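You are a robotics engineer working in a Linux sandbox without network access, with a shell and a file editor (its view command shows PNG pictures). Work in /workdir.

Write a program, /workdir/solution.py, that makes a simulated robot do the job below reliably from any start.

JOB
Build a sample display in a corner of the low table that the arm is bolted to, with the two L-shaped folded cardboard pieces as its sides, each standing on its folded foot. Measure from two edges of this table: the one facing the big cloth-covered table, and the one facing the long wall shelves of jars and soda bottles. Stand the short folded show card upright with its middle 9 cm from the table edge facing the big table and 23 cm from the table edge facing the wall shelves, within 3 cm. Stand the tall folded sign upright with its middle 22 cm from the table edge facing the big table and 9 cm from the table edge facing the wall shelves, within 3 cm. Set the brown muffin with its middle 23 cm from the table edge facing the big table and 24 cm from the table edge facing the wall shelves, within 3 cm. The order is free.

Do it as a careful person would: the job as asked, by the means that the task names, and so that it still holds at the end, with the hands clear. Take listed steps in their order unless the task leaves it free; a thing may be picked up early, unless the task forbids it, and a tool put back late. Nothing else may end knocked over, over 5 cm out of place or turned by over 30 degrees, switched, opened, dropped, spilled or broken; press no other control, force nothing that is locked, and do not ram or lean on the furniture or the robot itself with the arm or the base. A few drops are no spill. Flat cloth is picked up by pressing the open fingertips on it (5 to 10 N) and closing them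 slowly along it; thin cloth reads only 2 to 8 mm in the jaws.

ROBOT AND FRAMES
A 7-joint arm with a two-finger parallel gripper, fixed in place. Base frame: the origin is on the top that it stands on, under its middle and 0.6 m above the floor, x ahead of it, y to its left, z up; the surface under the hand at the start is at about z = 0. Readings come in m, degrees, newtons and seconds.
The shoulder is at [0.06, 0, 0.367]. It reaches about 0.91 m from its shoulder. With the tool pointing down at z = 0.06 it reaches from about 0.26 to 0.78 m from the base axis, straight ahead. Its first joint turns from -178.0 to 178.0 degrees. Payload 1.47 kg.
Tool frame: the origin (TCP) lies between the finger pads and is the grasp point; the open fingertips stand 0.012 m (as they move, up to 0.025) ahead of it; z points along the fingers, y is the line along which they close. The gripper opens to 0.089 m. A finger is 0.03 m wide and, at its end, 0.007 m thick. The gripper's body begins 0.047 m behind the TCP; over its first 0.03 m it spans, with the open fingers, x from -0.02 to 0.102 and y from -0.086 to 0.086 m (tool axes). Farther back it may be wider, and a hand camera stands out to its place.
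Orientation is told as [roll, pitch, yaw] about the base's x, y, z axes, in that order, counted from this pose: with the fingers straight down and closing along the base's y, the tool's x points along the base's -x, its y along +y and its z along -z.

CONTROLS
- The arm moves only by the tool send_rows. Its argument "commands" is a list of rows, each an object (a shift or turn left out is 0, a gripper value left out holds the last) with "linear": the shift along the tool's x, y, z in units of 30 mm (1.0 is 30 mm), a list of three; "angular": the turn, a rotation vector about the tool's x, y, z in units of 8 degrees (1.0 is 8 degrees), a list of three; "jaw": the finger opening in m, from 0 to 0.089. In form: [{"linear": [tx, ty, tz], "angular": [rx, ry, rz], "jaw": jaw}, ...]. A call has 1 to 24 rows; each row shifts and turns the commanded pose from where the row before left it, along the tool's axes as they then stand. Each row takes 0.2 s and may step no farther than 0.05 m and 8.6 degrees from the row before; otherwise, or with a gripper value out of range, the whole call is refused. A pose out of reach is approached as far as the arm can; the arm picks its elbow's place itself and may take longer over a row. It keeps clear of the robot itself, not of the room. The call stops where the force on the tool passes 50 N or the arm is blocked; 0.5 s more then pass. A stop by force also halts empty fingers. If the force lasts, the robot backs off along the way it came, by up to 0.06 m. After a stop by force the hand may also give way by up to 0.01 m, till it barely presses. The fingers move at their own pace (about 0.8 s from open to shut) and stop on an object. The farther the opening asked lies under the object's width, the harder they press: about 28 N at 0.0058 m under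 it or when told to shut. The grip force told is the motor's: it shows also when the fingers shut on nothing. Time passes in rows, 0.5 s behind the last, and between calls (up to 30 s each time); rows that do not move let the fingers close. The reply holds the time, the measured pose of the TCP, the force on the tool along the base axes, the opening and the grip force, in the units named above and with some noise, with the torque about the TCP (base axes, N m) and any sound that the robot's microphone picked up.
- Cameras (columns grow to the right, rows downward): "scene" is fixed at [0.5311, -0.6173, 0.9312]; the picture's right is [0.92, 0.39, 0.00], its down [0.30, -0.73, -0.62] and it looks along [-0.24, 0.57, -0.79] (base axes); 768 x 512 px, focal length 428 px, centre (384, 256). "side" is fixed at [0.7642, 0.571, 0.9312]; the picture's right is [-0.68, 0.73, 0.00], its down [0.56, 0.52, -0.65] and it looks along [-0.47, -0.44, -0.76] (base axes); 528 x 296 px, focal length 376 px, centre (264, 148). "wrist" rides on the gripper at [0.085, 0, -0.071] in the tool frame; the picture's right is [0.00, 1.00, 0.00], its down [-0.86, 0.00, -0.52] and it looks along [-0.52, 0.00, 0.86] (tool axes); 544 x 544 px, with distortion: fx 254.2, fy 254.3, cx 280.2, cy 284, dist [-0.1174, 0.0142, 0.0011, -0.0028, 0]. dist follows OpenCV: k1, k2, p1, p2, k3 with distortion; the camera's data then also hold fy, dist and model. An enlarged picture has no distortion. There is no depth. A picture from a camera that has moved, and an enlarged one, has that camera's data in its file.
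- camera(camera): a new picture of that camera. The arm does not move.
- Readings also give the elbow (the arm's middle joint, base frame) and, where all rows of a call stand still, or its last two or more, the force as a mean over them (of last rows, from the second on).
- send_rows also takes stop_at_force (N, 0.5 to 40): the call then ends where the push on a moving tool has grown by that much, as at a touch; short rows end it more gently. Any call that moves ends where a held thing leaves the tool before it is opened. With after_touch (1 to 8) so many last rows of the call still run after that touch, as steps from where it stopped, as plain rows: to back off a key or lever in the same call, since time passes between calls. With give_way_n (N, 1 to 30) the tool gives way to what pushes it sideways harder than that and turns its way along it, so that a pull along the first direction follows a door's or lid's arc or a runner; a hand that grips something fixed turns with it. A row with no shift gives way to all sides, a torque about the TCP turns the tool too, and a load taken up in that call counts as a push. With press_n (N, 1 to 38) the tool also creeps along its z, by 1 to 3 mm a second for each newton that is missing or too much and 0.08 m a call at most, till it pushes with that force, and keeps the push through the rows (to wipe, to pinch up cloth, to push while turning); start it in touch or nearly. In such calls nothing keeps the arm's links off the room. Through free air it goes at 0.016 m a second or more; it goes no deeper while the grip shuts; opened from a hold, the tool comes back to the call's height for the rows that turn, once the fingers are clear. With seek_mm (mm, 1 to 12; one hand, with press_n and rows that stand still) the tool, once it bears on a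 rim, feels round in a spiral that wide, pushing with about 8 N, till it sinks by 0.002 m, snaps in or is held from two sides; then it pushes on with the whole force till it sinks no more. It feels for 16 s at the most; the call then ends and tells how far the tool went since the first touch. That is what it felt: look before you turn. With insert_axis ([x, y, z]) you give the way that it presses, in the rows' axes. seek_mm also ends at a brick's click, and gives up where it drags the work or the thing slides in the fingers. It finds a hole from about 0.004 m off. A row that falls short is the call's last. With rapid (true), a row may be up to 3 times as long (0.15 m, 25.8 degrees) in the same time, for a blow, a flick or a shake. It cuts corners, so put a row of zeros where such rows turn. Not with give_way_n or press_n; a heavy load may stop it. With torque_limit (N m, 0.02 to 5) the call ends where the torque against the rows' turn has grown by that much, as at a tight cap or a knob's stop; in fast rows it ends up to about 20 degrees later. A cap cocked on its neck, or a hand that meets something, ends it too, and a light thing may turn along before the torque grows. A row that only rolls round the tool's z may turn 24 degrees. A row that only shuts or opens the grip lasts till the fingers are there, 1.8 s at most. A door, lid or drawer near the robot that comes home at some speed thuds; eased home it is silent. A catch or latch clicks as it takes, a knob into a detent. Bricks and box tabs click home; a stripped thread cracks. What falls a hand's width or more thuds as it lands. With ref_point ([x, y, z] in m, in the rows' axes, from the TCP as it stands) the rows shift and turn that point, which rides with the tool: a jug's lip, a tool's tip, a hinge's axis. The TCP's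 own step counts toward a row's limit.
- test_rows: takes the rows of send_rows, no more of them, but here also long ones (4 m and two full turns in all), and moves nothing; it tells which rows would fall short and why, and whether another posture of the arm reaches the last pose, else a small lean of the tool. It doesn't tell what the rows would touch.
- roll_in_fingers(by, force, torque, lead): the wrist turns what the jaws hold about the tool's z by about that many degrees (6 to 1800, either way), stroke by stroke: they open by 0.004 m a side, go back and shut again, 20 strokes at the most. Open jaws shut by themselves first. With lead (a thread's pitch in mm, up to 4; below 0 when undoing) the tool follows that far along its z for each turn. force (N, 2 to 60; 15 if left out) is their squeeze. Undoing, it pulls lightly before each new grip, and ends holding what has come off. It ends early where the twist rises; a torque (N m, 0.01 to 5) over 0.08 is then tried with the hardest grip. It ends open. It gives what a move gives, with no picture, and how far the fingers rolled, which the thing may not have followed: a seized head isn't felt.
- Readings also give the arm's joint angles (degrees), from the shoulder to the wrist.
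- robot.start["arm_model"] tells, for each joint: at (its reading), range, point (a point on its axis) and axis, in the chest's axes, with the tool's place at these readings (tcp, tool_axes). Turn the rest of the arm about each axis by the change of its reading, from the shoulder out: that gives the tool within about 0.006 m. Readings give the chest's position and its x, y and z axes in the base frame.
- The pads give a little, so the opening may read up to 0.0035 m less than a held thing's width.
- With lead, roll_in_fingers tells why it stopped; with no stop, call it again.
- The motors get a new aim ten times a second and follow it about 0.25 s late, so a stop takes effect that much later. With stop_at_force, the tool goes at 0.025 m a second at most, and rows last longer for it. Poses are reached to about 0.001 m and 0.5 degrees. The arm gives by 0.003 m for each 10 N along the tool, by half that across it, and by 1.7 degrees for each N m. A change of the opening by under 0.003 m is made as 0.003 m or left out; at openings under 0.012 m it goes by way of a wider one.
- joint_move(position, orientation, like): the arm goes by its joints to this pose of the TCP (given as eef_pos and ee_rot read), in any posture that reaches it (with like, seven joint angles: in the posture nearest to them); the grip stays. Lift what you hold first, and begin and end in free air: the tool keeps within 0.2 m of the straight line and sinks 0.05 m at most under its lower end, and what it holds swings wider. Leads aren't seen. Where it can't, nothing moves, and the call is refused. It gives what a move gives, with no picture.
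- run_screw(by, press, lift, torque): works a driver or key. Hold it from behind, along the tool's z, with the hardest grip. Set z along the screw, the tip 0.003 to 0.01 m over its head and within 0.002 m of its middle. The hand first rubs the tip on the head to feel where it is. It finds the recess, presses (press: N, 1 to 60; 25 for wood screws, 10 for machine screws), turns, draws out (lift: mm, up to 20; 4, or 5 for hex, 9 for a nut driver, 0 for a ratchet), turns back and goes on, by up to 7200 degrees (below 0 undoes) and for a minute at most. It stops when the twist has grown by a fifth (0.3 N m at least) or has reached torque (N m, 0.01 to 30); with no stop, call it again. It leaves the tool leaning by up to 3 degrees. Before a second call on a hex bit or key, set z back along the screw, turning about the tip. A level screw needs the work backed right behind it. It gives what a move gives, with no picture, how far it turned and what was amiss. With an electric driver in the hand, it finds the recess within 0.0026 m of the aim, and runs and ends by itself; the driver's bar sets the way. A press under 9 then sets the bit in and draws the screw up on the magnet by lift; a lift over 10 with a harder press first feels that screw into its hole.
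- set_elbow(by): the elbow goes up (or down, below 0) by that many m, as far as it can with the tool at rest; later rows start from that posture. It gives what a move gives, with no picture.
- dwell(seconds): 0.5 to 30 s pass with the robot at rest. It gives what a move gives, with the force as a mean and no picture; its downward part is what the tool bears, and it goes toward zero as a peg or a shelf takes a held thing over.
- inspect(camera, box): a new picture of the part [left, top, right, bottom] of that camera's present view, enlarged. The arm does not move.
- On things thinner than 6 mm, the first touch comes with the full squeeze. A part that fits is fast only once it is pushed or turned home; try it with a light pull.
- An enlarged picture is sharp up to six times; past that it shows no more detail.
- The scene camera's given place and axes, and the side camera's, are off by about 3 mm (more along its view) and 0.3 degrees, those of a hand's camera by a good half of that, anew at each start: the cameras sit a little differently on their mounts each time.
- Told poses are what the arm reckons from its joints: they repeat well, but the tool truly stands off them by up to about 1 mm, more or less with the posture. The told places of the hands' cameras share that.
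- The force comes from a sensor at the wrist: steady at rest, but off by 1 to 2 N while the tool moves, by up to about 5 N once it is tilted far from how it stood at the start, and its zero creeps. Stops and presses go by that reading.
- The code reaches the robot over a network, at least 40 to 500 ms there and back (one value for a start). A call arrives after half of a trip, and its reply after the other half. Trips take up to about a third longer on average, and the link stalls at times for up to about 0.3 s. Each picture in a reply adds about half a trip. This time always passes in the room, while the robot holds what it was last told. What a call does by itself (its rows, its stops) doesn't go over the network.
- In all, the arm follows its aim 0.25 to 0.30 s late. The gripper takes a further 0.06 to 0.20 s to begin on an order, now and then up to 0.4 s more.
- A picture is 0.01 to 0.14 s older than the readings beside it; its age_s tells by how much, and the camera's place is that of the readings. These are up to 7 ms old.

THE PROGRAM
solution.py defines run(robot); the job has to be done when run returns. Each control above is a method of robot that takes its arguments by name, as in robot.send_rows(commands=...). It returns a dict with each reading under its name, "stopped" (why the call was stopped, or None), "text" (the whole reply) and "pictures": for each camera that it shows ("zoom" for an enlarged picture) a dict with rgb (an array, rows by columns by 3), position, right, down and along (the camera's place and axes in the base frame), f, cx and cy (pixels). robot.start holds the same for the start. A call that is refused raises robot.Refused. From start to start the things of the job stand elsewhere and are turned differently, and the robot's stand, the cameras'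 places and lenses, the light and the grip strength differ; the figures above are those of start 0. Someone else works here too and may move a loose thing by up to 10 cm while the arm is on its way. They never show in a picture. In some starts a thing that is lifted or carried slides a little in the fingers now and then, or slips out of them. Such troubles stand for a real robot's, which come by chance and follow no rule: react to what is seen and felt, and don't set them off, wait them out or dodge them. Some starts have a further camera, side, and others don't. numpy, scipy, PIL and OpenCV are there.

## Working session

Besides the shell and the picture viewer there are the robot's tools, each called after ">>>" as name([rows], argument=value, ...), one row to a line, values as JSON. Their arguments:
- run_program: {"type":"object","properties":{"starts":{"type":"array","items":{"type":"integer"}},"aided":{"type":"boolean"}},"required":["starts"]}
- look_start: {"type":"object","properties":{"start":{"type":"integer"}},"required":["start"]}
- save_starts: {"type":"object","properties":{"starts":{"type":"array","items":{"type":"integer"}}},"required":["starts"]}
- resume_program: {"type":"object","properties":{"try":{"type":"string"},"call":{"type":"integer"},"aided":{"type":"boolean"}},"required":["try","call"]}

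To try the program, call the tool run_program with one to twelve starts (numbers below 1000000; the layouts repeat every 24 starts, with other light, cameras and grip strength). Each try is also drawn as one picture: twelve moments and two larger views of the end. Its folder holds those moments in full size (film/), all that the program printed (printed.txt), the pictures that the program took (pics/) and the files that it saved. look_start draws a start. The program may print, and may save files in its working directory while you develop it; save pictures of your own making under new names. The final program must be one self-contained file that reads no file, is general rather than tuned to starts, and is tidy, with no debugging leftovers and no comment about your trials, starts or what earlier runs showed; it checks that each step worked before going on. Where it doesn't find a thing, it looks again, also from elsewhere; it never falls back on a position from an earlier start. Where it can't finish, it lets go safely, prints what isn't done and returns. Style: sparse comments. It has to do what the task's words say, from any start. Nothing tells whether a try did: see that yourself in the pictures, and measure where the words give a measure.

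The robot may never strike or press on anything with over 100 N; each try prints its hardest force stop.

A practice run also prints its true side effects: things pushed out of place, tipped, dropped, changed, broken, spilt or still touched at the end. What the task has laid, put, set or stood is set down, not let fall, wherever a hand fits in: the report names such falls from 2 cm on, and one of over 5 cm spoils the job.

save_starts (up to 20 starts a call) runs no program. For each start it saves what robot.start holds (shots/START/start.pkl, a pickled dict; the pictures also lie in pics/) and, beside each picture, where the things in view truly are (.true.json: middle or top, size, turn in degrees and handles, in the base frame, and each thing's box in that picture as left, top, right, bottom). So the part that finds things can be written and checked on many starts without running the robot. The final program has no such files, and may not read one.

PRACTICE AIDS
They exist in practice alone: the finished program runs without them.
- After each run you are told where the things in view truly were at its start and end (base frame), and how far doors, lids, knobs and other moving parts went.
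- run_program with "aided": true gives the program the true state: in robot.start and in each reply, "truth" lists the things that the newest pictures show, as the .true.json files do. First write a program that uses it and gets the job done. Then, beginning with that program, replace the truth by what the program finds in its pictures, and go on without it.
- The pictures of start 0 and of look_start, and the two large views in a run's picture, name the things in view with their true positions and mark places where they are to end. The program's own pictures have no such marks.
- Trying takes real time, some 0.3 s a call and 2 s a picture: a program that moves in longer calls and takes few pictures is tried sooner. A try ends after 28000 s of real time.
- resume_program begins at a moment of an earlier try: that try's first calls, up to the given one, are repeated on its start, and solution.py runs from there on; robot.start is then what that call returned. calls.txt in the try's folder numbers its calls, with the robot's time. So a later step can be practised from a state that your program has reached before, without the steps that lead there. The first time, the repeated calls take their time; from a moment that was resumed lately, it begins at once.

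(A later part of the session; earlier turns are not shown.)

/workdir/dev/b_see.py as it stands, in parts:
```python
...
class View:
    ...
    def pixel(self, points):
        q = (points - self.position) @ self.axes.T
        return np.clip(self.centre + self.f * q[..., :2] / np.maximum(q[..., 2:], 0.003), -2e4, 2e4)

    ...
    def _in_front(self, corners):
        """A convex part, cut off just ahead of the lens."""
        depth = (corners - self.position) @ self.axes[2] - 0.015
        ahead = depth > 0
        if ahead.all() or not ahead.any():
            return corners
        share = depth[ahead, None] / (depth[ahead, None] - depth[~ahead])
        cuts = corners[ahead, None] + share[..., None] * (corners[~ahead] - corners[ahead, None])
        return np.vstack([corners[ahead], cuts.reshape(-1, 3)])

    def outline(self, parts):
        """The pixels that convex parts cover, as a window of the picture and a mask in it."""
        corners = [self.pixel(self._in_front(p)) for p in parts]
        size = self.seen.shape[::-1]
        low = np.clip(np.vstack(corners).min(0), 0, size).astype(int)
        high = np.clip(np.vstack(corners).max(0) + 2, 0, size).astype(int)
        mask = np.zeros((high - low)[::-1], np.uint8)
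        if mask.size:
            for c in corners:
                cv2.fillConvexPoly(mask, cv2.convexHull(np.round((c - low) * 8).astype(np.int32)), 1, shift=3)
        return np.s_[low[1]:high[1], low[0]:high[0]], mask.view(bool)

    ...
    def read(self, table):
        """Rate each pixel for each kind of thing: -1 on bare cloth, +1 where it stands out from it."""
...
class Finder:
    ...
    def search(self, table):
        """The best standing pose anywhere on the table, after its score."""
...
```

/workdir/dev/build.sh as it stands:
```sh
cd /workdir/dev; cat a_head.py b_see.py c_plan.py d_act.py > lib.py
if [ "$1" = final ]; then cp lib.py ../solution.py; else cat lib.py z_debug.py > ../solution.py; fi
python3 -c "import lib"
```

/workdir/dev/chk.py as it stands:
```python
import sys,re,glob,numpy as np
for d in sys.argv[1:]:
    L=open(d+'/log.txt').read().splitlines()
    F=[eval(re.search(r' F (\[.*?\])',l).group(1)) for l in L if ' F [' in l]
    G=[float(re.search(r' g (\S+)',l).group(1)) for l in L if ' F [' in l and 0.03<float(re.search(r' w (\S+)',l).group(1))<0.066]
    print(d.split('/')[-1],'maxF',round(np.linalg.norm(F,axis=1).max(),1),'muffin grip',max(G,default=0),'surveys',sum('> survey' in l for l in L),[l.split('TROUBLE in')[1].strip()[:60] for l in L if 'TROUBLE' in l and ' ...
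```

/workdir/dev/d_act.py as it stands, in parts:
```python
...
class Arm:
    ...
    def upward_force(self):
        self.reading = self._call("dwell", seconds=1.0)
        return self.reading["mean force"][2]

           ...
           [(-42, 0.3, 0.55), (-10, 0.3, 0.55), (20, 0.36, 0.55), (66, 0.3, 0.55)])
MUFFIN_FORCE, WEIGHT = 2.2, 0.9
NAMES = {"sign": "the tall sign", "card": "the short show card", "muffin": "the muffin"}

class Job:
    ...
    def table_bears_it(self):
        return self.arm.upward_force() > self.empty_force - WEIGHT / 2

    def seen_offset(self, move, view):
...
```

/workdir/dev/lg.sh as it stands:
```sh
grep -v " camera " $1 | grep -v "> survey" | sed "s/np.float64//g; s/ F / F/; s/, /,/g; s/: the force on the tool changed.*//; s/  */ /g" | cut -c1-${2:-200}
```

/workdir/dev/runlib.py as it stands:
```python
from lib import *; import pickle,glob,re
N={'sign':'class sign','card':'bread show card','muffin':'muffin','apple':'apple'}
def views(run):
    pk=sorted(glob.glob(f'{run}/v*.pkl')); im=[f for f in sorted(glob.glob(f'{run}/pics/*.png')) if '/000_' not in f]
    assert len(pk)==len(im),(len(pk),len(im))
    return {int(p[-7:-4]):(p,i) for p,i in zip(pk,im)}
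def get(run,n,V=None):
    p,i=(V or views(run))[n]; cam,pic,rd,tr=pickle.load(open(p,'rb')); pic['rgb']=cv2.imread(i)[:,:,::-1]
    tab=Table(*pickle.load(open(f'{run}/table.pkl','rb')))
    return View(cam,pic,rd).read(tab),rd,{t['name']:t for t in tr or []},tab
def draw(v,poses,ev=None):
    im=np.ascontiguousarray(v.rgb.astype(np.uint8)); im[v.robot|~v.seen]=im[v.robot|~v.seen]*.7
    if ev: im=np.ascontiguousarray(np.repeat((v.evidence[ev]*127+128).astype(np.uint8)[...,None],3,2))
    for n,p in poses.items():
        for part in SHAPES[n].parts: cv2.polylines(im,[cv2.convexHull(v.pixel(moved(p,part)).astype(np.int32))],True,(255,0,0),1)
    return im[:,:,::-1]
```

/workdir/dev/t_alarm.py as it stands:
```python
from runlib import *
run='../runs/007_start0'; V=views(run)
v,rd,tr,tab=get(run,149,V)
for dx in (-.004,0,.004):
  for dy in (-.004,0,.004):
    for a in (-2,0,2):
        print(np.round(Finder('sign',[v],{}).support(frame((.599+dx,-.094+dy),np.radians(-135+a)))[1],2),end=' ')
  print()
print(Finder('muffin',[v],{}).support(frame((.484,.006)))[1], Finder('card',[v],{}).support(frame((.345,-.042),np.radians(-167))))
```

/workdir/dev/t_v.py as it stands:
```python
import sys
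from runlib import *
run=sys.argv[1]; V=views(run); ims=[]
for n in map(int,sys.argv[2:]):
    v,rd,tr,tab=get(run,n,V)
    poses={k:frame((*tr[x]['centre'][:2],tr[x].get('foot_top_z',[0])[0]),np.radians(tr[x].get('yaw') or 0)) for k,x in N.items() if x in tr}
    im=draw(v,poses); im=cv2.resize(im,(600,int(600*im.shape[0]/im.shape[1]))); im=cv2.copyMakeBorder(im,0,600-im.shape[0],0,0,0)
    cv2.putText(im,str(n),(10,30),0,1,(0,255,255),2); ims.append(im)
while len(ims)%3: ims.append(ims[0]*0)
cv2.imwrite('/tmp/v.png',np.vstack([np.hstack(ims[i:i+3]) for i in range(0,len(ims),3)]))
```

```bash
cd /workdir/dev; python3 chk.py ../runs/008_*; for s in 2 11 12; do echo == $s; sh lg.sh ../runs/008_start$s/log.txt 150 | grep -E "seen_offset|TROUBLE|next_move|dwell|send_ [0-9]+ 2.5|stopped in" | sed 's/ q \[[^]]*\]//' | awk '/next_move/{p=($0~/muffin/)} p'; done
```

```text
008_start0 maxF 1.8 muffin grip 3.6 surveys 4 [] []
008_start1 maxF 1.6 muffin grip 3.2 surveys 5 [] []
008_start11 maxF 1.5 muffin grip 3.4 surveys 6 ['sight the muffin is no longer where it was'] []
008_start12 maxF 1.7 muffin grip 3.6 surveys 5 [] []
008_start2 maxF 1.4 muffin grip 3.2 surveys 6 [] []
008_start3 maxF 1.6 muffin grip 3.0 surveys 5 [] []
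008_start4 maxF 2.1 muffin grip 2.6 surveys 4 [] []
008_start5 maxF 2.1 muffin grip 2.3 surveys 5 ['sight the muffin is no longer where it was'] []
008_start6 maxF 1.3 muffin grip 3.6 surveys 5 ['sight the muffin is no longer where it was'] []
008_start7 maxF 1.8 muffin grip 2.7 surveys 4 [] []
008_start8 maxF 1.8 muffin grip 2.6 surveys 5 ['sight the muffin is no longer where it was'] []
008_start9 maxF 1.5 muffin grip 2.7 surveys 4 [] []
== 2
 > next_move ('muffin',(3.6),'tilt',-24,[[0.2,0.14,3.14],[0.34,0.35,3.31]])
22 dwell 0 t 35.7 [0.204,0.14,0.036] [0.0,-24.1,-180.0] F[-0.11,0.01,-0.11] w 0.084 g 0.0 
31 dwell 0 t 47.2 [0.204,0.14,0.051] [0.0,-24.0,-180.0] F[-0.02,0.07,-0.98] w 0.0472 g 2.5 
 > seen_offset ((0.0),[0.204,0.14,0.016],([0.2,0.14,0.037],None,None,None))
34 dwell 0 t 52.2 [0.273,0.246,0.051] [0.1,-23.9,-175.0] F[0.23,0.15,-0.42] w 0.0472 g 2.7 
 > seen_offset (-0.0025,[0.273,0.246,0.016],([0.269,0.246,0.037],None,None,None))
36 send_ 12 2.5 t 55.6 [0.273,0.246,0.035] [0.1,-23.9,-175.0] F[-0.5,0.2,1.3] w 0.0472 g 3.2 
 > next_move ('muffin',(0.0),'tilt',0,[[0.27,0.25,4.01],[0.34,0.35,4.01]])
98 dwell 0 t 153.6 [0.272,0.246,0.032] [-0.2,0.0,-129.8] F[-0.11,-0.07,-0.14] w 0.084 g 0.1 
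106 dwell 0 t 163.6 [0.272,0.246,0.046] [0.0,-0.1,-129.9] F[0.04,-0.22,-0.62] w 0.0499 g 2.2 
 > seen_offset (-0.0025,[0.272,0.246,0.016],([0.271,0.245,0.036],None,None,None))
109 dwell 0 t 168.5 [0.341,0.352,0.046] [0.0,-0.1,-130.4] F[0.01,0.06,-0.94] w 0.0499 g 2.9 
 > seen_offset (-0.0012,[0.341,0.352,0.015],([0.34,0.351,0.036],None,None,None))
111 send_ 12 2.5 t 171.9 [0.342,0.352,0.032] [0.0,-0.2,-130.4] F[0.4,0.0,0.7] w 0.0499 g 2.9 stopped in row 12
 EXTRA {'stopped in row 12': "the force on the tool changed by as much as was asked; the commanded pose now lies on the row's line,as far along as the
112 dwell 0 t 173.6 [0.342,0.353,0.032] [0.0,-0.1,-130.4] F[0.2,-0.05,0.97] w 0.0499 g 3.0 
== 11
 > next_move ('muffin',(1.5),'tilt',0,[[0.02,0.31,5.24],[0.34,0.35,5.59]])
 TROUBLE in sight the muffin is no longer where it was
 > next_move ('muffin',(4.4),'tilt',-24,[[0.11,0.28,4.54],[0.34,0.35,1.57]])
120 dwell 0 t 193.8 [0.109,0.28,0.036] [0.1,-23.8,-100.3] F[0.02,0.08,0.06] w 0.0842 g 0.1 
129 dwell 0 t 205.4 [0.108,0.279,0.051] [0.1,-23.8,-99.8] F[0.02,0.03,-0.72] w 0.0472 g 2.8 
 > seen_offset (0.0075,[0.109,0.28,0.016],([0.108,0.274,0.037],None,None,None))
132 dwell 0 t 211.4 [0.188,0.304,0.051] [-0.1,-23.7,-158.3] F[-0.05,0.1,-0.74] w 0.0472 g 3.4 
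 > seen_offset (None,[0.188,0.305,0.016],([0.184,0.302,0.037],None,None,None))
134 send_ 12 2.5 t 215.1 [0.189,0.305,0.034] [-0.1,-23.7,-158.3] F[-0.1,-0.1,1.3] w 0.0472 g 2.6 
 > next_move ('muffin',(0.6),'tilt',0,[[0.18,0.31,4.89],[0.34,0.35,5.59]])
157 dwell 0 t 255.3 [0.185,0.306,0.031] [0.0,0.0,-80.0] F[0.0,0.03,-0.18] w 0.0845 g 0.1 
166 dwell 0 t 267.0 [0.184,0.306,0.046] [0.0,0.0,-80.0] F[0.15,0.04,-0.96] w 0.0472 g 2.0 
 > seen_offset (0.0012,[0.184,0.306,0.015],([0.185,0.301,0.037],None,None,None))
169 dwell 0 t 271.8 [0.262,0.33,0.046] [0.0,-0.1,-60.0] F[0.04,0.03,-0.91] w 0.0472 g 2.1 
 > seen_offset (0.0012,[0.262,0.33,0.015],([0.263,0.326,0.037],None,None,None))
172 dwell 0 t 276.6 [0.34,0.353,0.047] [-0.1,-0.2,-40.2] F[-0.03,-0.01,-1.0] w 0.0472 g 2.0 
 > seen_offset ((0.0),[0.34,0.353,0.016],([0.342,0.35,0.037],None,None,None))
174 send_ 12 2.5 t 280.3 [0.34,0.353,0.03] [0.0,-0.2,-40.2] F[0.0,0.1,1.5] w 0.0472 g 2.5 
== 12
 > next_move ('muffin',(1.7),'tilt',-12,[[0.24,0.12,3.67],[0.52,0.04,3.23]])
21 dwell 0 t 33.5 [0.244,0.124,0.034] [0.1,-12.1,-149.9] F[-0.63,0.05,-0.25] w 0.084 g 0.1 
30 dwell 0 t 48.6 [0.244,0.123,0.049] [0.1,-12.1,-149.9] F[-0.59,-0.06,-1.2] w 0.0475 g 2.2 
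 > seen_offset (0.0025,[0.244,0.123,0.016],([0.24,0.121,0.036],None,None,None))
33 dwell 0 t 53.4 [0.336,0.097,0.048] [0.0,-11.9,-158.3] F[-0.31,0.1,-0.65] w 0.0475 g 2.6 
 > seen_offset (0.0012,[0.337,0.097,0.015],([0.333,0.095,0.036],None,None,None))
35 send_ 12 2.5 t 57.1 [0.337,0.097,0.032] [0.1,-12.0,-158.3] F[-0.3,0.0,1.6] w 0.0481 g 3.6 stopped in row 12
 EXTRA {'stopped in row 12': "the force on the tool changed by as much as was asked; the commanded pose now lies on the row's line,as far along as the
36 dwell 0 t 58.8 [0.337,0.097,0.032] [0.1,-11.9,-158.3] F[-0.3,0.01,1.64] w 0.0481 g 3.5 
 > next_move ('muffin',(0.0),'tilt',0,[[0.33,0.1,3.49],[0.52,0.04,3.23]])
59 dwell 0 t 93.9 [0.334,0.097,0.031] [0.1,-0.1,-160.0] F[-0.14,0.17,-0.32] w 0.084 g 0.0 
67 dwell 0 t 107.8 [0.334,0.097,0.046] [0.1,-0.1,-160.0] F[-0.06,0.2,-0.93] w 0.0505 g 2.3 
 > seen_offset ((0.0),[0.334,0.097,0.015],([0.332,0.096,0.036],None,None,None))
70 dwell 0 t 112.5 [0.428,0.07,0.046] [-0.1,-0.2,-167.5] F[-0.12,-0.05,-0.96] w 0.0505 g 1.8 
 > seen_offset (0.0012,[0.428,0.07,0.015],([0.426,0.07,0.036],None,None,None))
73 dwell 0 t 117.3 [0.522,0.042,0.046] [0.0,0.0,-174.8] F[-0.33,0.05,-1.15] w 0.0505 g 1.5 
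 > seen_offset (0.0012,[0.522,0.042,0.015],([0.52,0.042,0.036],None,None,None))
75 send_ 12 2.5 t 121.0 [0.522,0.042,0.03] [0.0,-0.1,-174.8] F[0.0,0.0,1.0] w 0.0508 g 1.7 stopped in row 12
 EXTRA {'stopped in row 12': "the force on the tool changed by as much as was asked; the commanded pose now lies on the row's line,as far along as the
76 dwell 0 t 122.6 [0.522,0.042,0.03] [0.0,-0.1,-174.8] F[-0.06,-0.17,1.05] w 0.0508 g 2.8 
```

```bash
cd /workdir/dev && cat > t_force.py <<'EOF'
import sys,re,glob,numpy as np
R={}
for d in sys.argv[1:]:
    L=[l.replace('np.float64','') for l in open(d+'/log.txt').read().splitlines()]
    for i,l in enumerate(L):
        if '> next_move' in l: name=l.split("'")[1] if "'" in l else None; empty=None
        if ' dwell ' in l:
            f=eval(re.search(r' F (\[.*?\])',l).group(1))[2]
            if empty is None: empty=f
        if '> seen_offset' in l:
            off,nom,tr=eval(l.split('seen_offset')[1])
            z=tr[3][0] if tr[3] else tr[0][2]-.024
            R.setdefault((name,z>0.0015),[]).append(round(f-empty,2))
            if off is None or abs(off)>0.008 or np.hypot(*np.subtract(nom[:2],tr[0][:2]))>0.008: print(d[-8:],name,off,nom,tr)
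for k,v in sorted(R.items()): print(k,len(v),np.mean(v).round(2),np.std(v).round(2),min(v),max(v), sorted(v) if not k[1] else '')
EOF
python3 t_force.py ../runs/008_*; python3 t_v.py ../runs/008_start11 121 130 133
```

```text
8_start0 sign -0.0138 [0.603, -0.092, 0.016] ([0.608, -0.084, 0.154], -135.0, 1, [0.0, 0.308])
8_start0 card 0.005 [0.493, 0.147, 0.016] ([0.49, 0.139, 0.099], -95.0, 0, [0.0, 0.199])
8_start0 card 0.005 [0.593, 0.098, 0.028] ([0.599, 0.09, 0.111], -45.0, 0, [0.012, 0.21])
8_start1 sign 0.0062 [0.583, 0.115, 0.027] ([0.574, 0.112, 0.154], -135.0, 1, [0.0, 0.307])
_start11 muffin None [0.188, 0.305, 0.016] ([0.184, 0.302, 0.037], None, None, None)
8_start3 card -0.0225 [0.39, 0.189, 0.016] ([0.408, 0.192, 0.101], -179.0, 3, [0.0, 0.203])
('card', False) 5 -0.0 0.25 -0.33 0.31 [-0.33, -0.24, 0.05, 0.2, 0.31]
('card', True) 57 -1.09 0.24 -1.92 -0.81 
('muffin', True) 41 -0.7 0.16 -1.06 -0.31 
('sign', False) 3 0.2 0.23 0.04 0.52 [0.04, 0.04, 0.52]
('sign', True) 66 -1.05 0.19 -1.45 -0.42 
```

View /tmp/v.png

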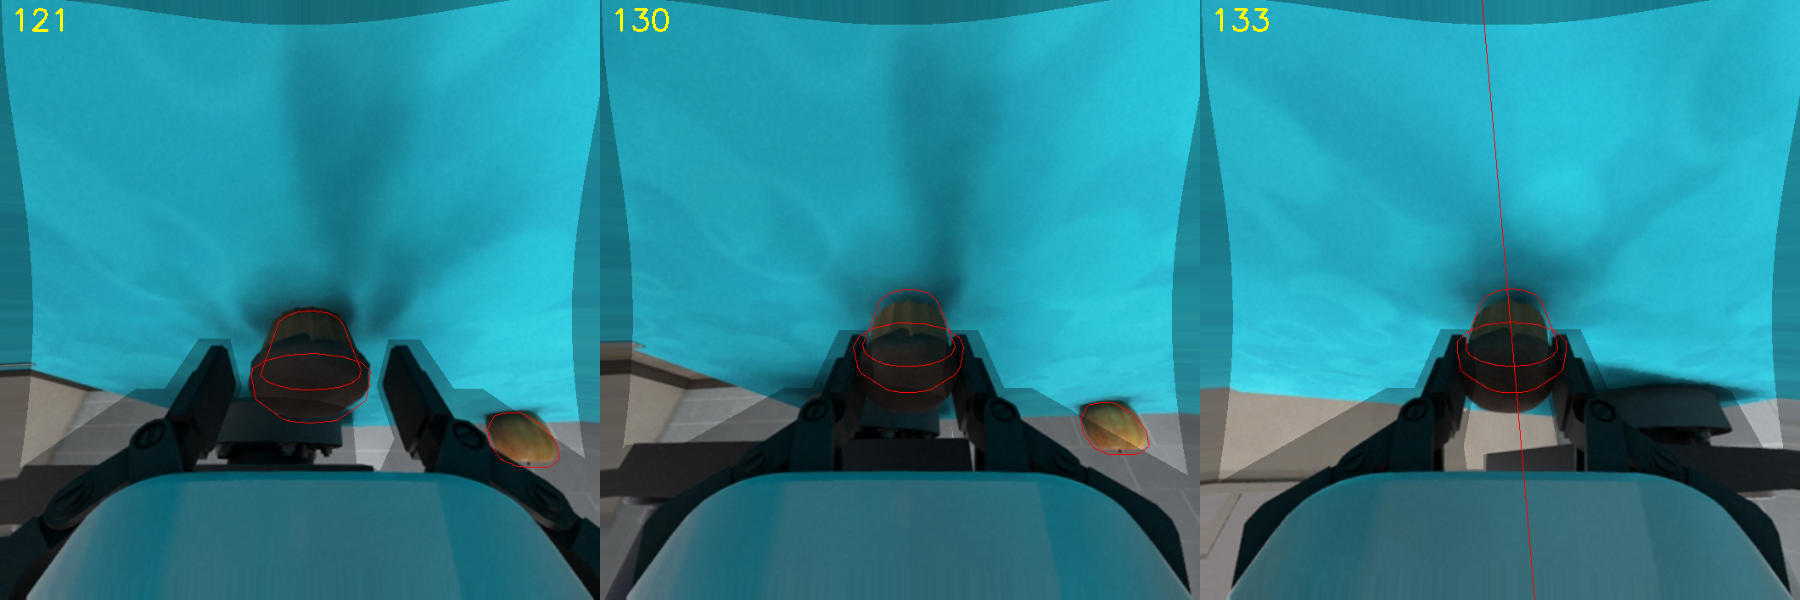

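```bash
cd /workdir/dev && python3 - <<'EOF'
b = open('b_see.py').read()
b = b.replace('''        if ahead.all() or not ahead.any():
            return corners
''', '''        if ahead.all():
            return corners
''')
b = b.replace('''        corners = [self.pixel(self._in_front(p)) for p in parts]
''', '''        corners = [self.pixel(p) for p in map(self._in_front, parts) if len(p)]
        if not corners:
            return np.s_[:0, :0], np.zeros((0, 0), bool)
''')
open('b_see.py', 'w').write(b)
s = open('d_act.py').read()
s = s.replace('''        return self.arm.upward_force() > self.empty_force - WEIGHT / 2
''', '''        return all(self.arm.upward_force() > self.empty_force - 0.45 * WEIGHTS[self.holding] for _ in range(2))
''')
s = s.replace('MUFFIN_FORCE, WEIGHT = 2.2, 0.9\n', 'MUFFIN_FORCE = 2.2\nWEIGHTS = {"sign": 1.05, "card": 1.05, "muffin": 0.7}\n')
s = s.replace('seconds=1.0)', 'seconds=1.5)')
open('d_act.py', 'w').write(s)
EOF
sh build.sh; python3 t_alarm.py; sh lg.sh ../runs/008_start3/log.txt 150 | grep -B12 -A12 "seen_offset ((-0.0225\|seen_offset (-0.0225" | sed 's/ q \[[^]]*\]//'
```

```text
[0.32] [0.29] [0.26] [0.28] [0.24] [0.2] [0.34] [0.3] [0.25] 
[0.09] [0.06] [0.09] [0.18] [0.11] [0.03] [0.3] [0.24] [0.16] 
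[0.] [0.] [0.] [0.08] [0.] [0.] [0.23] [0.14] [0.02] 
[6.01199887e-05] [[0.68275911]
 [0.03315479]]
 > sight ('card',[-0.0008,0.0023,0.0225],[0.518,0.146,141.289],([0.521,0.145,0.099],140.0,0,[0.0,0.198]))
98 send_ 4 t 146.0 [0.513,0.14,0.241] [-9.9,-0.2,141.2] F[-0.1,0.2,-0.1] w 0.0552 g 0.0 
99 send_ 18 5 t 150.3 [0.52,0.149,0.172] [-9.9,-0.2,141.2] F[0.1,0.1,0.0] w 0.0552 g 0.1 
100 dwell 0 t 151.9 [0.52,0.149,0.172] [-9.9,-0.2,141.2] F[0.11,0.18,0.03] w 0.0552 g 0.1 
 > sight ('card',[0.0,-0.0008,0.0],[0.518,0.146,141.289],([0.521,0.145,0.099],140.0,0,[0.0,0.198]))
102 send_ 1 0.016 t 153.6 [0.52,0.149,0.172] [-9.9,-0.2,141.2] F[0.12,0.24,-0.01] w 0.0164 g 0.1 
103 send_ 1 0.0 t 154.8 [0.52,0.149,0.172] [-10.0,-0.2,141.2] F[0.25,0.3,0.08] w 0.0027 g 20.4 
104 send_ 4 t 156.3 [0.521,0.149,0.186] [-9.9,-0.2,141.2] F[0.1,0.5,-1.0] w 0.0027 g 19.9 
105 dwell 0 t 157.9 [0.52,0.149,0.187] [-9.9,-0.2,141.2] F[0.12,0.23,-0.92] w 0.0027 g 20.2 
 > seen_offset (-0.0012,[0.517,0.146,0.015],([0.52,0.144,0.114],141.0,0,[0.015,0.214]))
107 send_ 12 t 161.4 [0.389,0.193,0.187] [-10.0,0.2,-178.4] F[0.5,0.6,0.0] w 0.0027 g 20.0 
108 dwell 0 t 163.0 [0.389,0.193,0.187] [-10.0,0.1,-178.4] F[0.35,0.6,0.08] w 0.0027 g 20.2 
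 > seen_offset (-0.0225,[0.39,0.189,0.016],([0.408,0.192,0.101],-179.0,3,[0.0,0.203]))
110 send_ 15 2.5 t 164.6 [0.389,0.193,0.187] [-10.0,0.1,-178.4] F[0.3,0.4,0.3] w 0.0027 g 20.4 stopped in row 3
 EXTRA {'stopped in row 3': "the force on the tool changed by as much as was asked; the commanded pose now lies on the row's line,as far along as the 
111 dwell 0 t 166.2 [0.389,0.193,0.187] [-10.0,0.1,-178.4] F[0.33,0.28,0.15] w 0.0027 g 20.1 
112 send_ 1 0.055 t 167.7 [0.389,0.193,0.187] [-10.0,0.1,-178.4] F[0.29,0.36,-0.09] w 0.0552 g 0.1 
113 send_ 7 t 169.8 [0.389,0.181,0.256] [-10.0,0.1,-178.4] F[-0.1,0.3,-0.2] w 0.0552 g 0.0 
114 send_ 10 t 172.5 [0.39,0.181,0.48] [-10.0,0.1,-178.5] F[0.1,0.5,-0.1] w 0.0552 g 0.0 
115 joint 0 t 173.9 [0.452,0.15,0.5] [-0.1,0.1,-158.9] F[0.2,0.4,-0.4] w 0.0552 g 0.0 
117 joint 0 t 175.8 [0.312,0.336,0.5] [0.0,0.1,-127.0] F[0.5,0.2,0.1] w 0.0552 g 0.0 
119 joint 0 t 177.5 [0.096,0.418,0.5] [0.2,0.0,-95.1] F[0.4,1.5,0.3] w 0.0552 g 0.1 
123 joint 0 t 184.8 [0.413,0.181,0.48] [-10.0,0.0,-177.8] F[0.1,0.4,-0.4] w 0.0552 g 0.1 
124 test {'stopped': None,'text': 'every row is in reach','every row is in reach': '','pictures': {}}
 > next_move ('card',(1.1),'tilt',0,[[0.41,0.19,-3.1],[0.29,0.21,-2.84],[0.21,0.29,-2.05],[0.21,0.41,-1.01],[0.29,0.49,-0.22],[0.35,0.49,-0.0]])
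```

>>> run_program(starts=[13,15,16,18,19,20,22,23,38,41,45,34], aided=true)

```text
start 13: the program ran to its end; ended at 268 s after 162 calls; force stops 0; side effects: none; picture: runs/009_start13/film.png
truly, at the start (base frame, m): bread show card middle [0.598, -0.107, 0.099], turned -148.0 degrees; low side table top [0.339, 0.028, 0.0], turned -135.0 degrees; class sign middle [0.335, 0.433, 0.153], turned -135.0 degrees; muffin middle [0.446, 0.058, 0.025], turned 87.0 degrees; apple middle [0.372, -0.372, 0.033], turned -135.0 degrees
truly, at the end (base frame, m): bread show card middle [0.626, 0.136, 0.099], turned -45.0 degrees; low side table top [0.339, 0.028, 0.0], turned -135.0 degrees; class sign middle [0.627, -0.06, 0.153], turned -135.0 degrees; muffin middle [0.519, 0.043, 0.024]
truly, parts that move: napkin dispenser front turns from 0 (shut) to 85 (open) degrees: -0 at the start, -0 to -0 on the way, -0 at the end
the muffin is no longer where it was; looking again
Done: the tall sign stands 22.8 cm from the big table's side and 9.1 cm from the shelves' side.
Done: the short show card stands 8.8 cm from the big table's side and 22.9 cm from the shelves' side.
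Done: the muffin stands 22.9 cm from the big table's side and 24.0 cm from the shelves' side.

start 15: the program ran to its end; ended at 281 s after 138 calls; force stops 0; side effects: none; picture: runs/009_start15/film.png
truly, at the start (base frame, m): bread show card middle [0.41, 0.278, 0.099], turned -149.0 degrees; low side table top [0.22, 0.21, 0.0], turned -90.0 degrees; class sign middle [0.047, 0.32, 0.153], turned -90.0 degrees; muffin middle [0.253, 0.218, 0.025], turned 31.0 degrees; lunch box middle [0.192, 0.845, 0.317], turned -88.0 degrees; lunch box middle [0.193, 0.846, 0.269], turned -91.0 degrees; pink lunch box lid middle [0.191, 0.849, 0.29], turned -91.0 degrees; recipe sheet middle [0.183, 0.841, 0.37], its own corners [[0.072, 0.977, 0.355], [0.083, 0.698, 0.343], [0.295, 0.705, 0.382], [0.284, 0.984, 0.392]], 100% lying open; blue lunch box lid middle [0.186, 0.848, 0.355], turned -88.0 degrees; purple lunch box lid middle [0.192, 0.85, 0.241], turned -89.0 degrees; lunch box middle [0.194, 0.847, 0.221], turned -89.0 degrees; green lunch box lid middle [0.193, 0.851, 0.193], turned -92.0 degrees; lunch box middle [0.195, 0.848, 0.173], turned -92.0 degrees; dip tub middle [0.231, 0.889, 0.312], turned -87.0 degrees; dip tub lid middle [0.231, 0.889, 0.326], turned -87.0 degrees; dip tub lid middle [0.231, 0.889, 0.335], turned -87.0 degrees
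truly, at the end (base frame, m): bread show card middle [0.351, 0.487, 0.099], turned 0.0 degrees; low side table top [0.22, 0.21, 0.0], turned -90.0 degrees; class sign middle [0.495, 0.359, 0.153], turned -90.0 degrees; muffin middle [0.343, 0.347, 0.024]; recipe sheet middle [0.183, 0.841, 0.37], its own corners [[0.072, 0.977, 0.355], [0.083, 0.698, 0.343], [0.295, 0.705, 0.382], [0.284, 0.984, 0.392]], 100% lying open
Done: the tall sign stands 21.8 cm from the big table's side and 9.0 cm from the shelves' side.
Done: the short show card stands 9.0 cm from the big table's side and 23.3 cm from the shelves' side.
Done: the muffin stands 23.2 cm from the big table's side and 24.0 cm from the shelves' side.

start 16: the program ran to its end; ended at 227 s after 140 calls; force stops 0; side effects: none; picture: runs/009_start16/film.png
truly, at the start (base frame, m): bread show card middle [0.218, -0.394, 0.099], turned 54.0 degrees; low side table top [0.26, -0.17, 0.0], turned 180.0 degrees; class sign middle [0.517, -0.12, 0.153], turned 180.0 degrees; muffin middle [0.246, 0.036, 0.025], turned 70.0 degrees; apple middle [0.0, -0.378, 0.033], turned 180.0 degrees
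truly, at the end (base frame, m): bread show card middle [0.54, -0.302, 0.099], turned -90.0 degrees; low side table top [0.26, -0.17, 0.0], turned 180.0 degrees; class sign middle [0.411, -0.442, 0.153], turned -180.0 degrees; muffin middle [0.4, -0.29, 0.024]
Done: the tall sign stands 22.0 cm from the big table's side and 9.1 cm from the shelves' side.
Done: the short show card stands 9.1 cm from the big table's side and 22.9 cm from the shelves' side.
Done: the muffin stands 23.0 cm from the big table's side and 24.1 cm from the shelves' side.

start 18: the program ran to its end; ended at 229 s after 138 calls; force stops 0; side effects: none; picture: runs/009_start18/film.png
truly, at the start (base frame, m): bread show card middle [0.308, -0.501, 0.099], turned 0.0 degrees; low side table top [0.21, -0.22, 0.0], turned 180.0 degrees; class sign middle [0.49, -0.137, 0.153], turned 180.0 degrees; muffin middle [0.248, -0.121, 0.025], turned 132.0 degrees; napkin dispenser middle [0.846, 0.1, 0.244], turned 175.0 degrees; lunch box middle [0.845, -0.193, 0.317], turned -178.0 degrees; lunch box middle [0.846, -0.193, 0.269], turned 179.0 degrees; recipe sheet middle [0.841, -0.184, 0.37], its own corners [[0.977, -0.072, 0.355], [0.698, -0.083, 0.343], [0.705, -0.296, 0.382], [0.984, -0.284, 0.392]], 100% lying open; pink lunch box lid middle [0.849, -0.191, 0.29], turned 179.0 degrees; blue lunch box lid middle [0.848, -0.186, 0.355], turned -178.0 degrees; purple lunch box lid middle [0.85, -0.192, 0.241], turned -179.0 degrees; lunch box middle [0.847, -0.194, 0.221], turned -179.0 degrees; green lunch box lid middle [0.851, -0.194, 0.193], turned 178.0 degrees; lunch box middle [0.848, -0.195, 0.173], turned 178.0 degrees; napkin dispenser front middle [0.852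, 0.164, 0.239], turned to -0.0 degrees (shut 0.0, open 85.0)
truly, at the end (base frame, m): bread show card middle [0.489, -0.353, 0.099], turned -90.0 degrees; low side table top [0.21, -0.22, 0.0], turned 180.0 degrees; class sign middle [0.359, -0.492, 0.153], turned 180.0 degrees; muffin middle [0.348, -0.34, 0.024]; recipe sheet middle [0.841, -0.184, 0.37], its own corners [[0.977, -0.072, 0.355], [0.698, -0.083, 0.343], [0.705, -0.296, 0.382], [0.984, -0.284, 0.392]], 100% lying open; blue lunch box lid middle [0.848, -0.186, 0.355], turned -178.0 degrees; lunch box middle [0.845, -0.193, 0.317], turned -178.0 degrees
truly, parts that move: napkin dispenser front turns from 0 (shut) to 85 (open) degrees: -0 at the start, -0 to -0 on the way, -0 at the end
Done: the tall sign stands 22.0 cm from the big table's side and 8.9 cm from the shelves' side.
Done: the short show card stands 9.0 cm from the big table's side and 22.8 cm from the shelves' side.
Done: the muffin stands 23.2 cm from the big table's side and 24.1 cm from the shelves' side.

start 19: the program ran to its end; ended at 213 s after 143 calls; force stops 0; side effects: none; picture: runs/009_start19/film.png
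truly, at the start (base frame, m): bread show card middle [0.374, -0.08, 0.099], turned -140.0 degrees; low side table top [0.22, 0.21, 0.0], turned -90.0 degrees; class sign middle [0.155, 0.378, 0.153], turned -90.0 degrees; muffin middle [0.286, 0.089, 0.025], turned -130.0 degrees
truly, at the end (base frame, m): bread show card middle [0.348, 0.492, 0.099], turned 0.0 degrees; low side table top [0.22, 0.21, 0.0], turned -90.0 degrees; class sign middle [0.487, 0.347, 0.153], turned -90.0 degrees; muffin middle [0.339, 0.352, 0.024]
Done: the tall sign stands 23.5 cm from the big table's side and 9.3 cm from the shelves' side.
Done: the short show card stands 8.9 cm from the big table's side and 23.2 cm from the shelves' side.
Done: the muffin stands 22.9 cm from the big table's side and 24.2 cm from the shelves' side.

start 20: the program ran to its end; ended at 234 s after 142 calls; force stops 0; side effects: none; picture: runs/009_start20/film.png
truly, at the start (base frame, m): bread show card middle [0.312, 0.072, 0.099], turned -158.0 degrees; low side table top [0.22, 0.21, 0.0], turned -90.0 degrees; class sign middle [0.06, 0.505, 0.153], turned -90.0 degrees; muffin middle [0.485, 0.208, 0.025], turned -124.0 degrees; apple middle [0.52, -0.05, 0.033], turned -90.0 degrees
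truly, at the end (base frame, m): bread show card middle [0.366, 0.487, 0.099], turned 0.0 degrees; low side table top [0.22, 0.21, 0.0], turned -90.0 degrees; class sign middle [0.492, 0.365, 0.153], turned -90.0 degrees; muffin middle [0.342, 0.348, 0.024]
Done: the tall sign stands 21.3 cm from the big table's side and 9.3 cm from the shelves' side.
Done: the short show card stands 9.0 cm from the big table's side and 21.9 cm from the shelves' side.
Done: the muffin stands 23.1 cm from the big table's side and 24.2 cm from the shelves' side.

start 22: the program ran to its end; ended at 228 s after 149 calls; force stops 0; side effects: none; picture: runs/009_start22/film.png
truly, at the start (base frame, m): bread show card middle [0.286, -0.406, 0.099], turned -97.0 degrees; low side table top [0.269, -0.042, 0.0], turned -135.0 degrees; class sign middle [0.289, 0.374, 0.153], turned -135.0 degrees; muffin middle [0.428, 0.127, 0.025], turned -121.0 degrees
truly, at the end (base frame, m): bread show card middle [0.561, 0.063, 0.099], turned -44.0 degrees; low side table top [0.269, -0.042, 0.0], turned -135.0 degrees; class sign middle [0.567, -0.128, 0.153], turned -135.0 degrees; muffin middle [0.453, -0.027, 0.024]
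truly, parts that move: napkin dispenser front turns from 0 (shut) to 85 (open) degrees: -0 at the start, -0 to -0 on the way, -0 at the end
Done: the tall sign stands 22.1 cm from the big table's side and 8.9 cm from the shelves' side.
Done: the short show card stands 9.0 cm from the big table's side and 22.7 cm from the shelves' side.
Done: the muffin stands 23.2 cm from the big table's side and 24.1 cm from the shelves' side.

start 23: the program ran to its end; ended at 316 s after 210 calls; force stops 0; side effects: none; picture: runs/009_start23/film.png
truly, at the start (base frame, m): bread show card middle [0.432, 0.033, 0.099], turned 180.0 degrees; low side table top [0.22, 0.21, 0.0], turned -90.0 degrees; class sign middle [-0.003, 0.322, 0.153], turned -90.0 degrees; muffin middle [0.337, 0.233, 0.025], turned 45.0 degrees; apple middle [0.48, -0.112, 0.033], turned -90.0 degrees
truly, at the end (base frame, m): bread show card middle [0.352, 0.491, 0.099], turned 0.0 degrees; low side table top [0.22, 0.21, 0.0], turned -90.0 degrees; class sign middle [0.491, 0.36, 0.153], turned -90.0 degrees; muffin middle [0.342, 0.35, 0.024]
the card slid in the fingers; looking again
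the card slid in the fingers; looking again
Done: the tall sign stands 21.9 cm from the big table's side and 9.2 cm from the shelves' side.
Done: the short show card stands 8.8 cm from the big table's side and 23.1 cm from the shelves' side.
Done: the muffin stands 23.0 cm from the big table's side and 24.0 cm from the shelves' side.

start 38: the program ran to its end; ended at 293 s after 175 calls; force stops 0; side effects: none; picture: runs/009_start38/film.png
truly, at the start (base frame, m): bread show card middle [0.28, -0.111, 0.099], turned -33.0 degrees; low side table top [0.304, -0.007, 0.0], turned -135.0 degrees; class sign middle [0.464, 0.178, 0.153], turned -135.0 degrees; muffin middle [0.158, 0.232, 0.025], turned 58.0 degrees; recipe sheet middle [0.724, 0.465, 0.37], its own corners [[0.741, 0.64, 0.355], [0.553, 0.435, 0.343], [0.708, 0.29, 0.382], [0.897, 0.495, 0.392]], 100% lying open; blue lunch box lid middle [0.731, 0.468, 0.355], turned -133.0 degrees; lunch box middle [0.733, 0.462, 0.317], turned -133.0 degrees; pink lunch box lid middle [0.735, 0.465, 0.29], turned -136.0 degrees
truly, at the end (base frame, m): bread show card middle [0.595, 0.096, 0.099], turned -45.0 degrees; low side table top [0.304, -0.007, 0.0], turned -135.0 degrees; class sign middle [0.603, -0.096, 0.153], turned -135.0 degrees; muffin middle [0.488, 0.005, 0.024]
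the muffin slid in the fingers; looking again
Done: the tall sign stands 22.2 cm from the big table's side and 8.6 cm from the shelves' side.
Done: the short show card stands 9.1 cm from the big table's side and 22.8 cm from the shelves' side.
Done: the muffin stands 23.3 cm from the big table's side and 23.8 cm from the shelves' side.

start 41: the program ran to its end; ended at 230 s after 140 calls; force stops 0; side effects: none; picture: runs/009_start41/film.png
truly, at the start (base frame, m): bread show card middle [0.109, -0.21, 0.099], turned -104.0 degrees; low side table top [0.26, -0.22, 0.0], turned 180.0 degrees; class sign middle [0.431, -0.147, 0.153], turned 180.0 degrees; muffin middle [0.176, -0.059, 0.025], turned 106.0 degrees; recipe sheet middle [0.891, -0.184, 0.37], its own corners [[1.027, -0.072, 0.355], [0.748, -0.083, 0.343], [0.755, -0.296, 0.382], [1.034, -0.284, 0.392]], 100% lying open
truly, at the end (base frame, m): bread show card middle [0.541, -0.351, 0.099], turned -90.0 degrees; low side table top [0.26, -0.22, 0.0], turned 180.0 degrees; class sign middle [0.412, -0.494, 0.153], turned 180.0 degrees; muffin middle [0.399, -0.342, 0.024]
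the robot refused joint_move (it found no way there; nothing moved)
Done: the tall sign stands 22.1 cm from the big table's side and 8.9 cm from the shelves' side.
Done: the short show card stands 9.0 cm from the big table's side and 23.2 cm from the shelves' side.
Done: the muffin stands 23.2 cm from the big table's side and 24.1 cm from the shelves' side.

start 45: the program ran to its end; ended at 220 s after 141 calls; force stops 0; side effects: none; picture: runs/009_start45/film.png
truly, at the start (base frame, m): bread show card middle [0.452, -0.03, 0.099], turned 72.0 degrees; low side table top [0.22, 0.01, 0.0], turned -90.0 degrees; class sign middle [0.224, 0.189, 0.153], turned -90.0 degrees; muffin middle [0.129, -0.172, 0.025], turned -14.0 degrees; lunch box middle [0.192, 0.645, 0.317], turned -88.0 degrees; recipe sheet middle [0.183, 0.641, 0.37], its own corners [[0.072, 0.777, 0.355], [0.083, 0.498, 0.343], [0.295, 0.505, 0.382], [0.284, 0.784, 0.392]], 100% lying open; pink lunch box lid middle [0.191, 0.649, 0.29], turned -91.0 degrees; lunch box middle [0.193, 0.646, 0.269], turned -91.0 degrees; blue lunch box lid middle [0.186, 0.648, 0.355], turned -88.0 degrees; purple lunch box lid middle [0.192, 0.65, 0.241], turned -89.0 degrees; lunch box middle [0.194, 0.647, 0.221], turned -89.0 degrees; green lunch box lid middle [0.193, 0.651, 0.193], turned -92.0 degrees; dip tub lid middle [0.231, 0.689, 0.326], turned -87.0 degrees; dip tub lid middle [0.23, 0.689, 0.335], turned -87.0 degrees; dip tub middle [0.231, 0.689, 0.312], turned -87.0 degrees; lunch box middle [0.195, 0.648, 0.173], turned -92.0 degrees
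truly, at the end (base frame, m): bread show card middle [0.351, 0.288, 0.099], turned 0.0 degrees; low side table top [0.22, 0.01, 0.0], turned -90.0 degrees; class sign middle [0.491, 0.156, 0.153], turned -90.0 degrees; muffin middle [0.336, 0.146, 0.024]
the muffin slid in the fingers; looking again
Done: the tall sign stands 22.2 cm from the big table's side and 9.0 cm from the shelves' side.
Done: the short show card stands 9.3 cm from the big table's side and 22.8 cm from the shelves' side.
Done: the muffin stands 23.3 cm from the big table's side and 24.2 cm from the shelves' side.

start 34: the program ran to its end; ended at 229 s after 155 calls; force stops 0; side effects: none; picture: runs/009_start34/film.png
truly, at the start (base frame, m): bread show card middle [0.5, 0.058, 0.099], turned -48.0 degrees; low side table top [0.22, 0.21, 0.0], turned -90.0 degrees; class sign middle [0.183, 0.162, 0.153], turned -90.0 degrees; muffin middle [0.293, 0.225, 0.025], turned -152.0 degrees
truly, at the end (base frame, m): bread show card middle [0.349, 0.487, 0.099], turned 0.0 degrees; low side table top [0.22, 0.21, 0.0], turned -90.0 degrees; class sign middle [0.489, 0.358, 0.153], turned -90.0 degrees; muffin middle [0.339, 0.345, 0.024]
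the muffin is no longer where it was; looking again
Done: the tall sign stands 22.0 cm from the big table's side and 9.0 cm from the shelves' side.
Done: the short show card stands 9.0 cm from the big table's side and 23.0 cm from the shelves' side.
Done: the muffin stands 23.2 cm from the big table's side and 24.1 cm from the shelves' side.
```

```bash
cd /workdir/dev; python3 chk.py ../runs/009_*; python3 t_force.py ../runs/009_*; for s in 38 45; do echo == $s; sh lg.sh ../runs/009_start$s/log.txt 150 | grep -E "seen_offset|TROUBLE|next_move|dwell|send_ [0-9]+ 2.5|survey" | sed 's/ q \[[^]]*\]//' | awk '/next_move/{p=($0~/muffin/)} p'; done; grep -h "> survey" ../runs/009_start45/log.txt | tail -1 | cut -c1-500
```

```text
009_start13 maxF 4.1 muffin grip 3.2 surveys 5 ['sight the muffin is no longer where it was'] []
009_start15 maxF 1.7 muffin grip 3.1 surveys 4 [] []
009_start16 maxF 1.6 muffin grip 3.6 surveys 4 [] []
009_start18 maxF 2.4 muffin grip 2.9 surveys 4 [] []
009_start19 maxF 3.0 muffin grip 2.7 surveys 4 [] []
009_start20 maxF 1.5 muffin grip 2.8 surveys 4 [] []
009_start22 maxF 1.7 muffin grip 3.6 surveys 4 [] []
009_start23 maxF 1.6 muffin grip 2.6 surveys 6 [] []
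009_start34 maxF 1.5 muffin grip 3.0 surveys 5 ['sight the muffin is no longer where it was'] []
009_start38 maxF 1.9 muffin grip 3.4 surveys 5 [] []
009_start41 maxF 1.8 muffin grip 3.5 surveys 4 [] []
009_start45 maxF 1.8 muffin grip 2.9 surveys 4 [] []
_start19 sign 0.0137 [0.231, 0.471, 0.016] ([0.228, 0.456, 0.154], -90.0, 1, [0.0, 0.308])
_start19 sign 0.0112 [0.339, 0.498, 0.027] ([0.335, 0.485, 0.16], -90.0, 0, [0.006, 0.313])
_start19 sign 0.0113 [0.437, 0.456, 0.027] ([0.437, 0.442, 0.16], -76.0, 0, [0.006, 0.313])
_start19 sign 0.0125 [0.491, 0.362, 0.027] ([0.486, 0.348, 0.159], -90.0, 0, [0.006, 0.312])
_start20 sign -0.0087 [0.494, 0.361, 0.028] ([0.492, 0.364, 0.165], -90.0, 0, [0.012, 0.319])
_start20 card 0.0112 [0.26, 0.457, 0.016] ([0.27, 0.448, 0.1], -32.0, 0, [0.0, 0.199])
_start20 card 0.01 [0.353, 0.49, 0.027] ([0.366, 0.487, 0.111], 0.0, 0, [0.011, 0.21])
_start23 card -0.0162 [0.34, 0.131, 0.015] ([0.349, 0.143, 0.099], -134.0, 0, [0.0, 0.198])
_start23 card 0.0138 [0.23, 0.357, 0.015] ([0.228, 0.342, 0.1], -89.0, 0, [0.001, 0.199])
_start23 card 0.02 [0.261, 0.452, 0.027] ([0.272, 0.432, 0.1], -52.0, 0, [0.0, 0.199])
_start38 muffin 0.0162 [0.216, 0.158, 0.015] ([0.214, 0.158, 0.036], None, None, None)
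_start41 muffin 0.0087 [0.327, -0.251, 0.016] ([0.327, -0.251, 0.036], None, None, None)
_start45 muffin 0.0112 [0.128, -0.175, 0.015] ([0.127, -0.17, 0.036], None, None, None)
_start45 muffin 0.0112 [0.206, -0.169, 0.016] ([0.203, -0.165, 0.037], None, None, None)
_start45 muffin 0.0125 [0.282, 0.061, 0.015] ([0.278, 0.062, 0.036], None, None, None)
('card', False) 4 -0.42 0.3 -0.75 0.03 [-0.75, -0.63, -0.34, 0.03]
('card', True) 63 -1.03 0.21 -1.48 -0.51 
('muffin', True) 40 -0.64 0.2 -1.28 -0.21 
('sign', False) 10 -0.16 1.59 -1.35 3.4 [-1.35, -1.25, -1.22, -1.2, -1.2, -1.13, -0.15, 0.29, 2.2, 3.4]
('sign', True) 53 -1.01 0.14 -1.25 -0.72 
== 38
 > next_move ('muffin',(6.8),'tilt',-32,[[0.16,0.23,3.67],[0.2,0.22,3.67],[0.21,0.2,3.4],[0.21,0.15,2.88],[0.23,0.13,2.62],[0.34,0.02,2.62],[0.49,0.0,
21 dwell 0 t 37.2 [0.16,0.23,0.036] [0.1,-31.9,-150.1] F[0.59,-0.4,-0.66] w 0.084 g 0.1 
30 dwell 0 t 48.6 [0.16,0.23,0.051] [0.1,-31.9,-150.1] F[0.49,-0.23,-1.09] w 0.0473 g 2.9 
 > seen_offset ((0.0),[0.161,0.23,0.015],([0.158,0.229,0.036],None,None,None))
33 dwell 0 t 54.7 [0.216,0.158,0.052] [0.2,-31.9,171.8] F[0.24,0.49,-0.97] w 0.0473 g 2.7 
34 dwell 0 t 56.9 [0.216,0.158,0.052] [0.2,-31.9,171.8] F[0.24,0.5,-0.97] w 0.0473 g 2.9 
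 > seen_offset (0.0162,[0.216,0.158,0.015],([0.214,0.158,0.036],None,None,None))
36 send_ 12 2.5 t 60.6 [0.217,0.157,0.035] [0.2,-31.9,171.8] F[0.3,0.4,1.5] w 0.0473 g 3.4 
 > next_move ('muffin',(2.4),'tilt',-12,[[0.21,0.16,3.49],[0.27,0.07,2.97],[0.33,0.01,2.97],[0.47,-0.01,2.44],[0.49,0.0,2.53]])
59 dwell 0 t 98.8 [0.217,0.155,0.034] [0.0,-12.0,-160.0] F[0.42,-0.25,-0.07] w 0.0843 g 0.1 
67 dwell 0 t 109.7 [0.217,0.156,0.049] [-0.1,-12.0,-160.0] F[0.25,-0.34,-0.88] w 0.0508 g 1.4 
 > seen_offset (0.0012,[0.217,0.156,0.016],([0.216,0.155,0.037],None,None,None))
70 dwell 0 t 115.5 [0.286,0.057,0.049] [0.1,-12.0,170.0] F[0.17,0.07,-0.52] w 0.0508 g 2.0 
 > seen_offset ((0.0),[0.286,0.057,0.016],([0.285,0.058,0.037],None,None,None))
73 dwell 0 t 121.2 [0.383,0.003,0.049] [-0.1,-12.1,158.3] F[0.1,0.14,-0.62] w 0.0508 g 1.9 
 > seen_offset (-0.0012,[0.383,0.003,0.016],([0.382,0.003,0.037],None,None,None))
76 dwell 0 t 126.8 [0.488,0.004,0.049] [0.1,-12.0,145.2] F[0.06,0.15,-0.54] w 0.0508 g 1.9 
 > seen_offset (-0.0012,[0.488,0.004,0.016],([0.487,0.005,0.036],None,None,None))
78 send_ 12 2.5 t 130.4 [0.49,0.003,0.034] [0.1,-12.0,145.2] F[-0.1,0.0,1.9] w 0.0512 g 2.0 stopped in row 12
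79 dwell 0 t 132.7 [0.49,0.003,0.034] [0.1,-12.0,145.2] F[-0.15,0.16,1.89] w 0.0512 g 2.6 
80 dwell 0 t 134.9 [0.49,0.003,0.034] [0.1,-12.0,145.2] F[-0.13,0.14,1.88] w 0.0512 g 2.6 
== 45
 > next_move ('muffin',(5.2),'tilt',-32,[[0.13,-0.17,1.75],[0.15,-0.21,1.75],[0.19,-0.19,2.01],[0.23,-0.13,2.53],[0.25,0.03,2.79],[0.35,0.13,3.32],[0.
22 dwell 0 t 35.1 [0.128,-0.175,0.036] [-0.2,-31.9,100.1] F[0.55,-0.32,-0.19] w 0.084 g 0.0 
31 dwell 0 t 46.0 [0.128,-0.175,0.051] [-0.2,-31.9,100.1] F[0.3,-0.08,-0.65] w 0.0472 g 2.2 
 > seen_offset (0.0112,[0.128,-0.175,0.015],([0.127,-0.17,0.036],None,None,None))
34 dwell 0 t 51.2 [0.206,-0.169,0.052] [-0.2,-31.9,127.8] F[0.04,-0.11,-1.06] w 0.0472 g 2.3 
 > seen_offset (0.0112,[0.206,-0.169,0.016],([0.203,-0.165,0.037],None,None,None))
37 dwell 0 t 56.8 [0.239,-0.053,0.051] [-0.1,-31.7,152.6] F[-0.08,0.12,-0.69] w 0.0472 g 1.9 
 > seen_offset (0.0025,[0.239,-0.053,0.015],([0.235,-0.051,0.036],None,None,None))
40 dwell 0 t 62.1 [0.282,0.061,0.051] [0.2,-32.0,169.9] F[-0.06,0.29,-0.67] w 0.0472 g 2.0 
 > seen_offset (0.0125,[0.282,0.061,0.015],([0.278,0.062,0.036],None,None,None))
43 dwell 0 t 67.4 [0.34,0.146,0.051] [0.1,-32.0,-170.0] F[-0.29,0.18,-0.41] w 0.0472 g 1.9 
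44 dwell 0 t 69.5 [0.34,0.146,0.051] [0.1,-32.0,-170.0] F[-0.27,0.19,-0.4] w 0.0472 g 2.5 
 > seen_offset (0.005,[0.341,0.146,0.015],([0.336,0.145,0.036],None,None,None))
46 send_ 12 2.5 t 72.8 [0.341,0.147,0.035] [0.1,-32.0,-170.0] F[-0.2,0.4,1.7] w 0.0476 g 2.9 
  > survey ({'sign': ([0.49, 0.155, -90.0], ([0.491, 0.156, 0.153], -90.0, 0, [0.0, 0.307])), 'card': ([0.352, 0.284, -0.859], ([0.351, 0.288, 0.099], 0.0, 0, [0.0, 0.198])), 'muffin': ([0.338, 0.144, 0.0], ([0.336, 0.146, 0.024], None, None, None)), 'apple': ([0.478, -0.307, 0.0], ([0.48, -0.307, 0.033], -90.0, 0, [0.0, 0.065]))}, Table(yaw=np.float64(-4.71238898038469), reach=array([0.377, 0.58 , 0.363, 0.14 ])), None)
```

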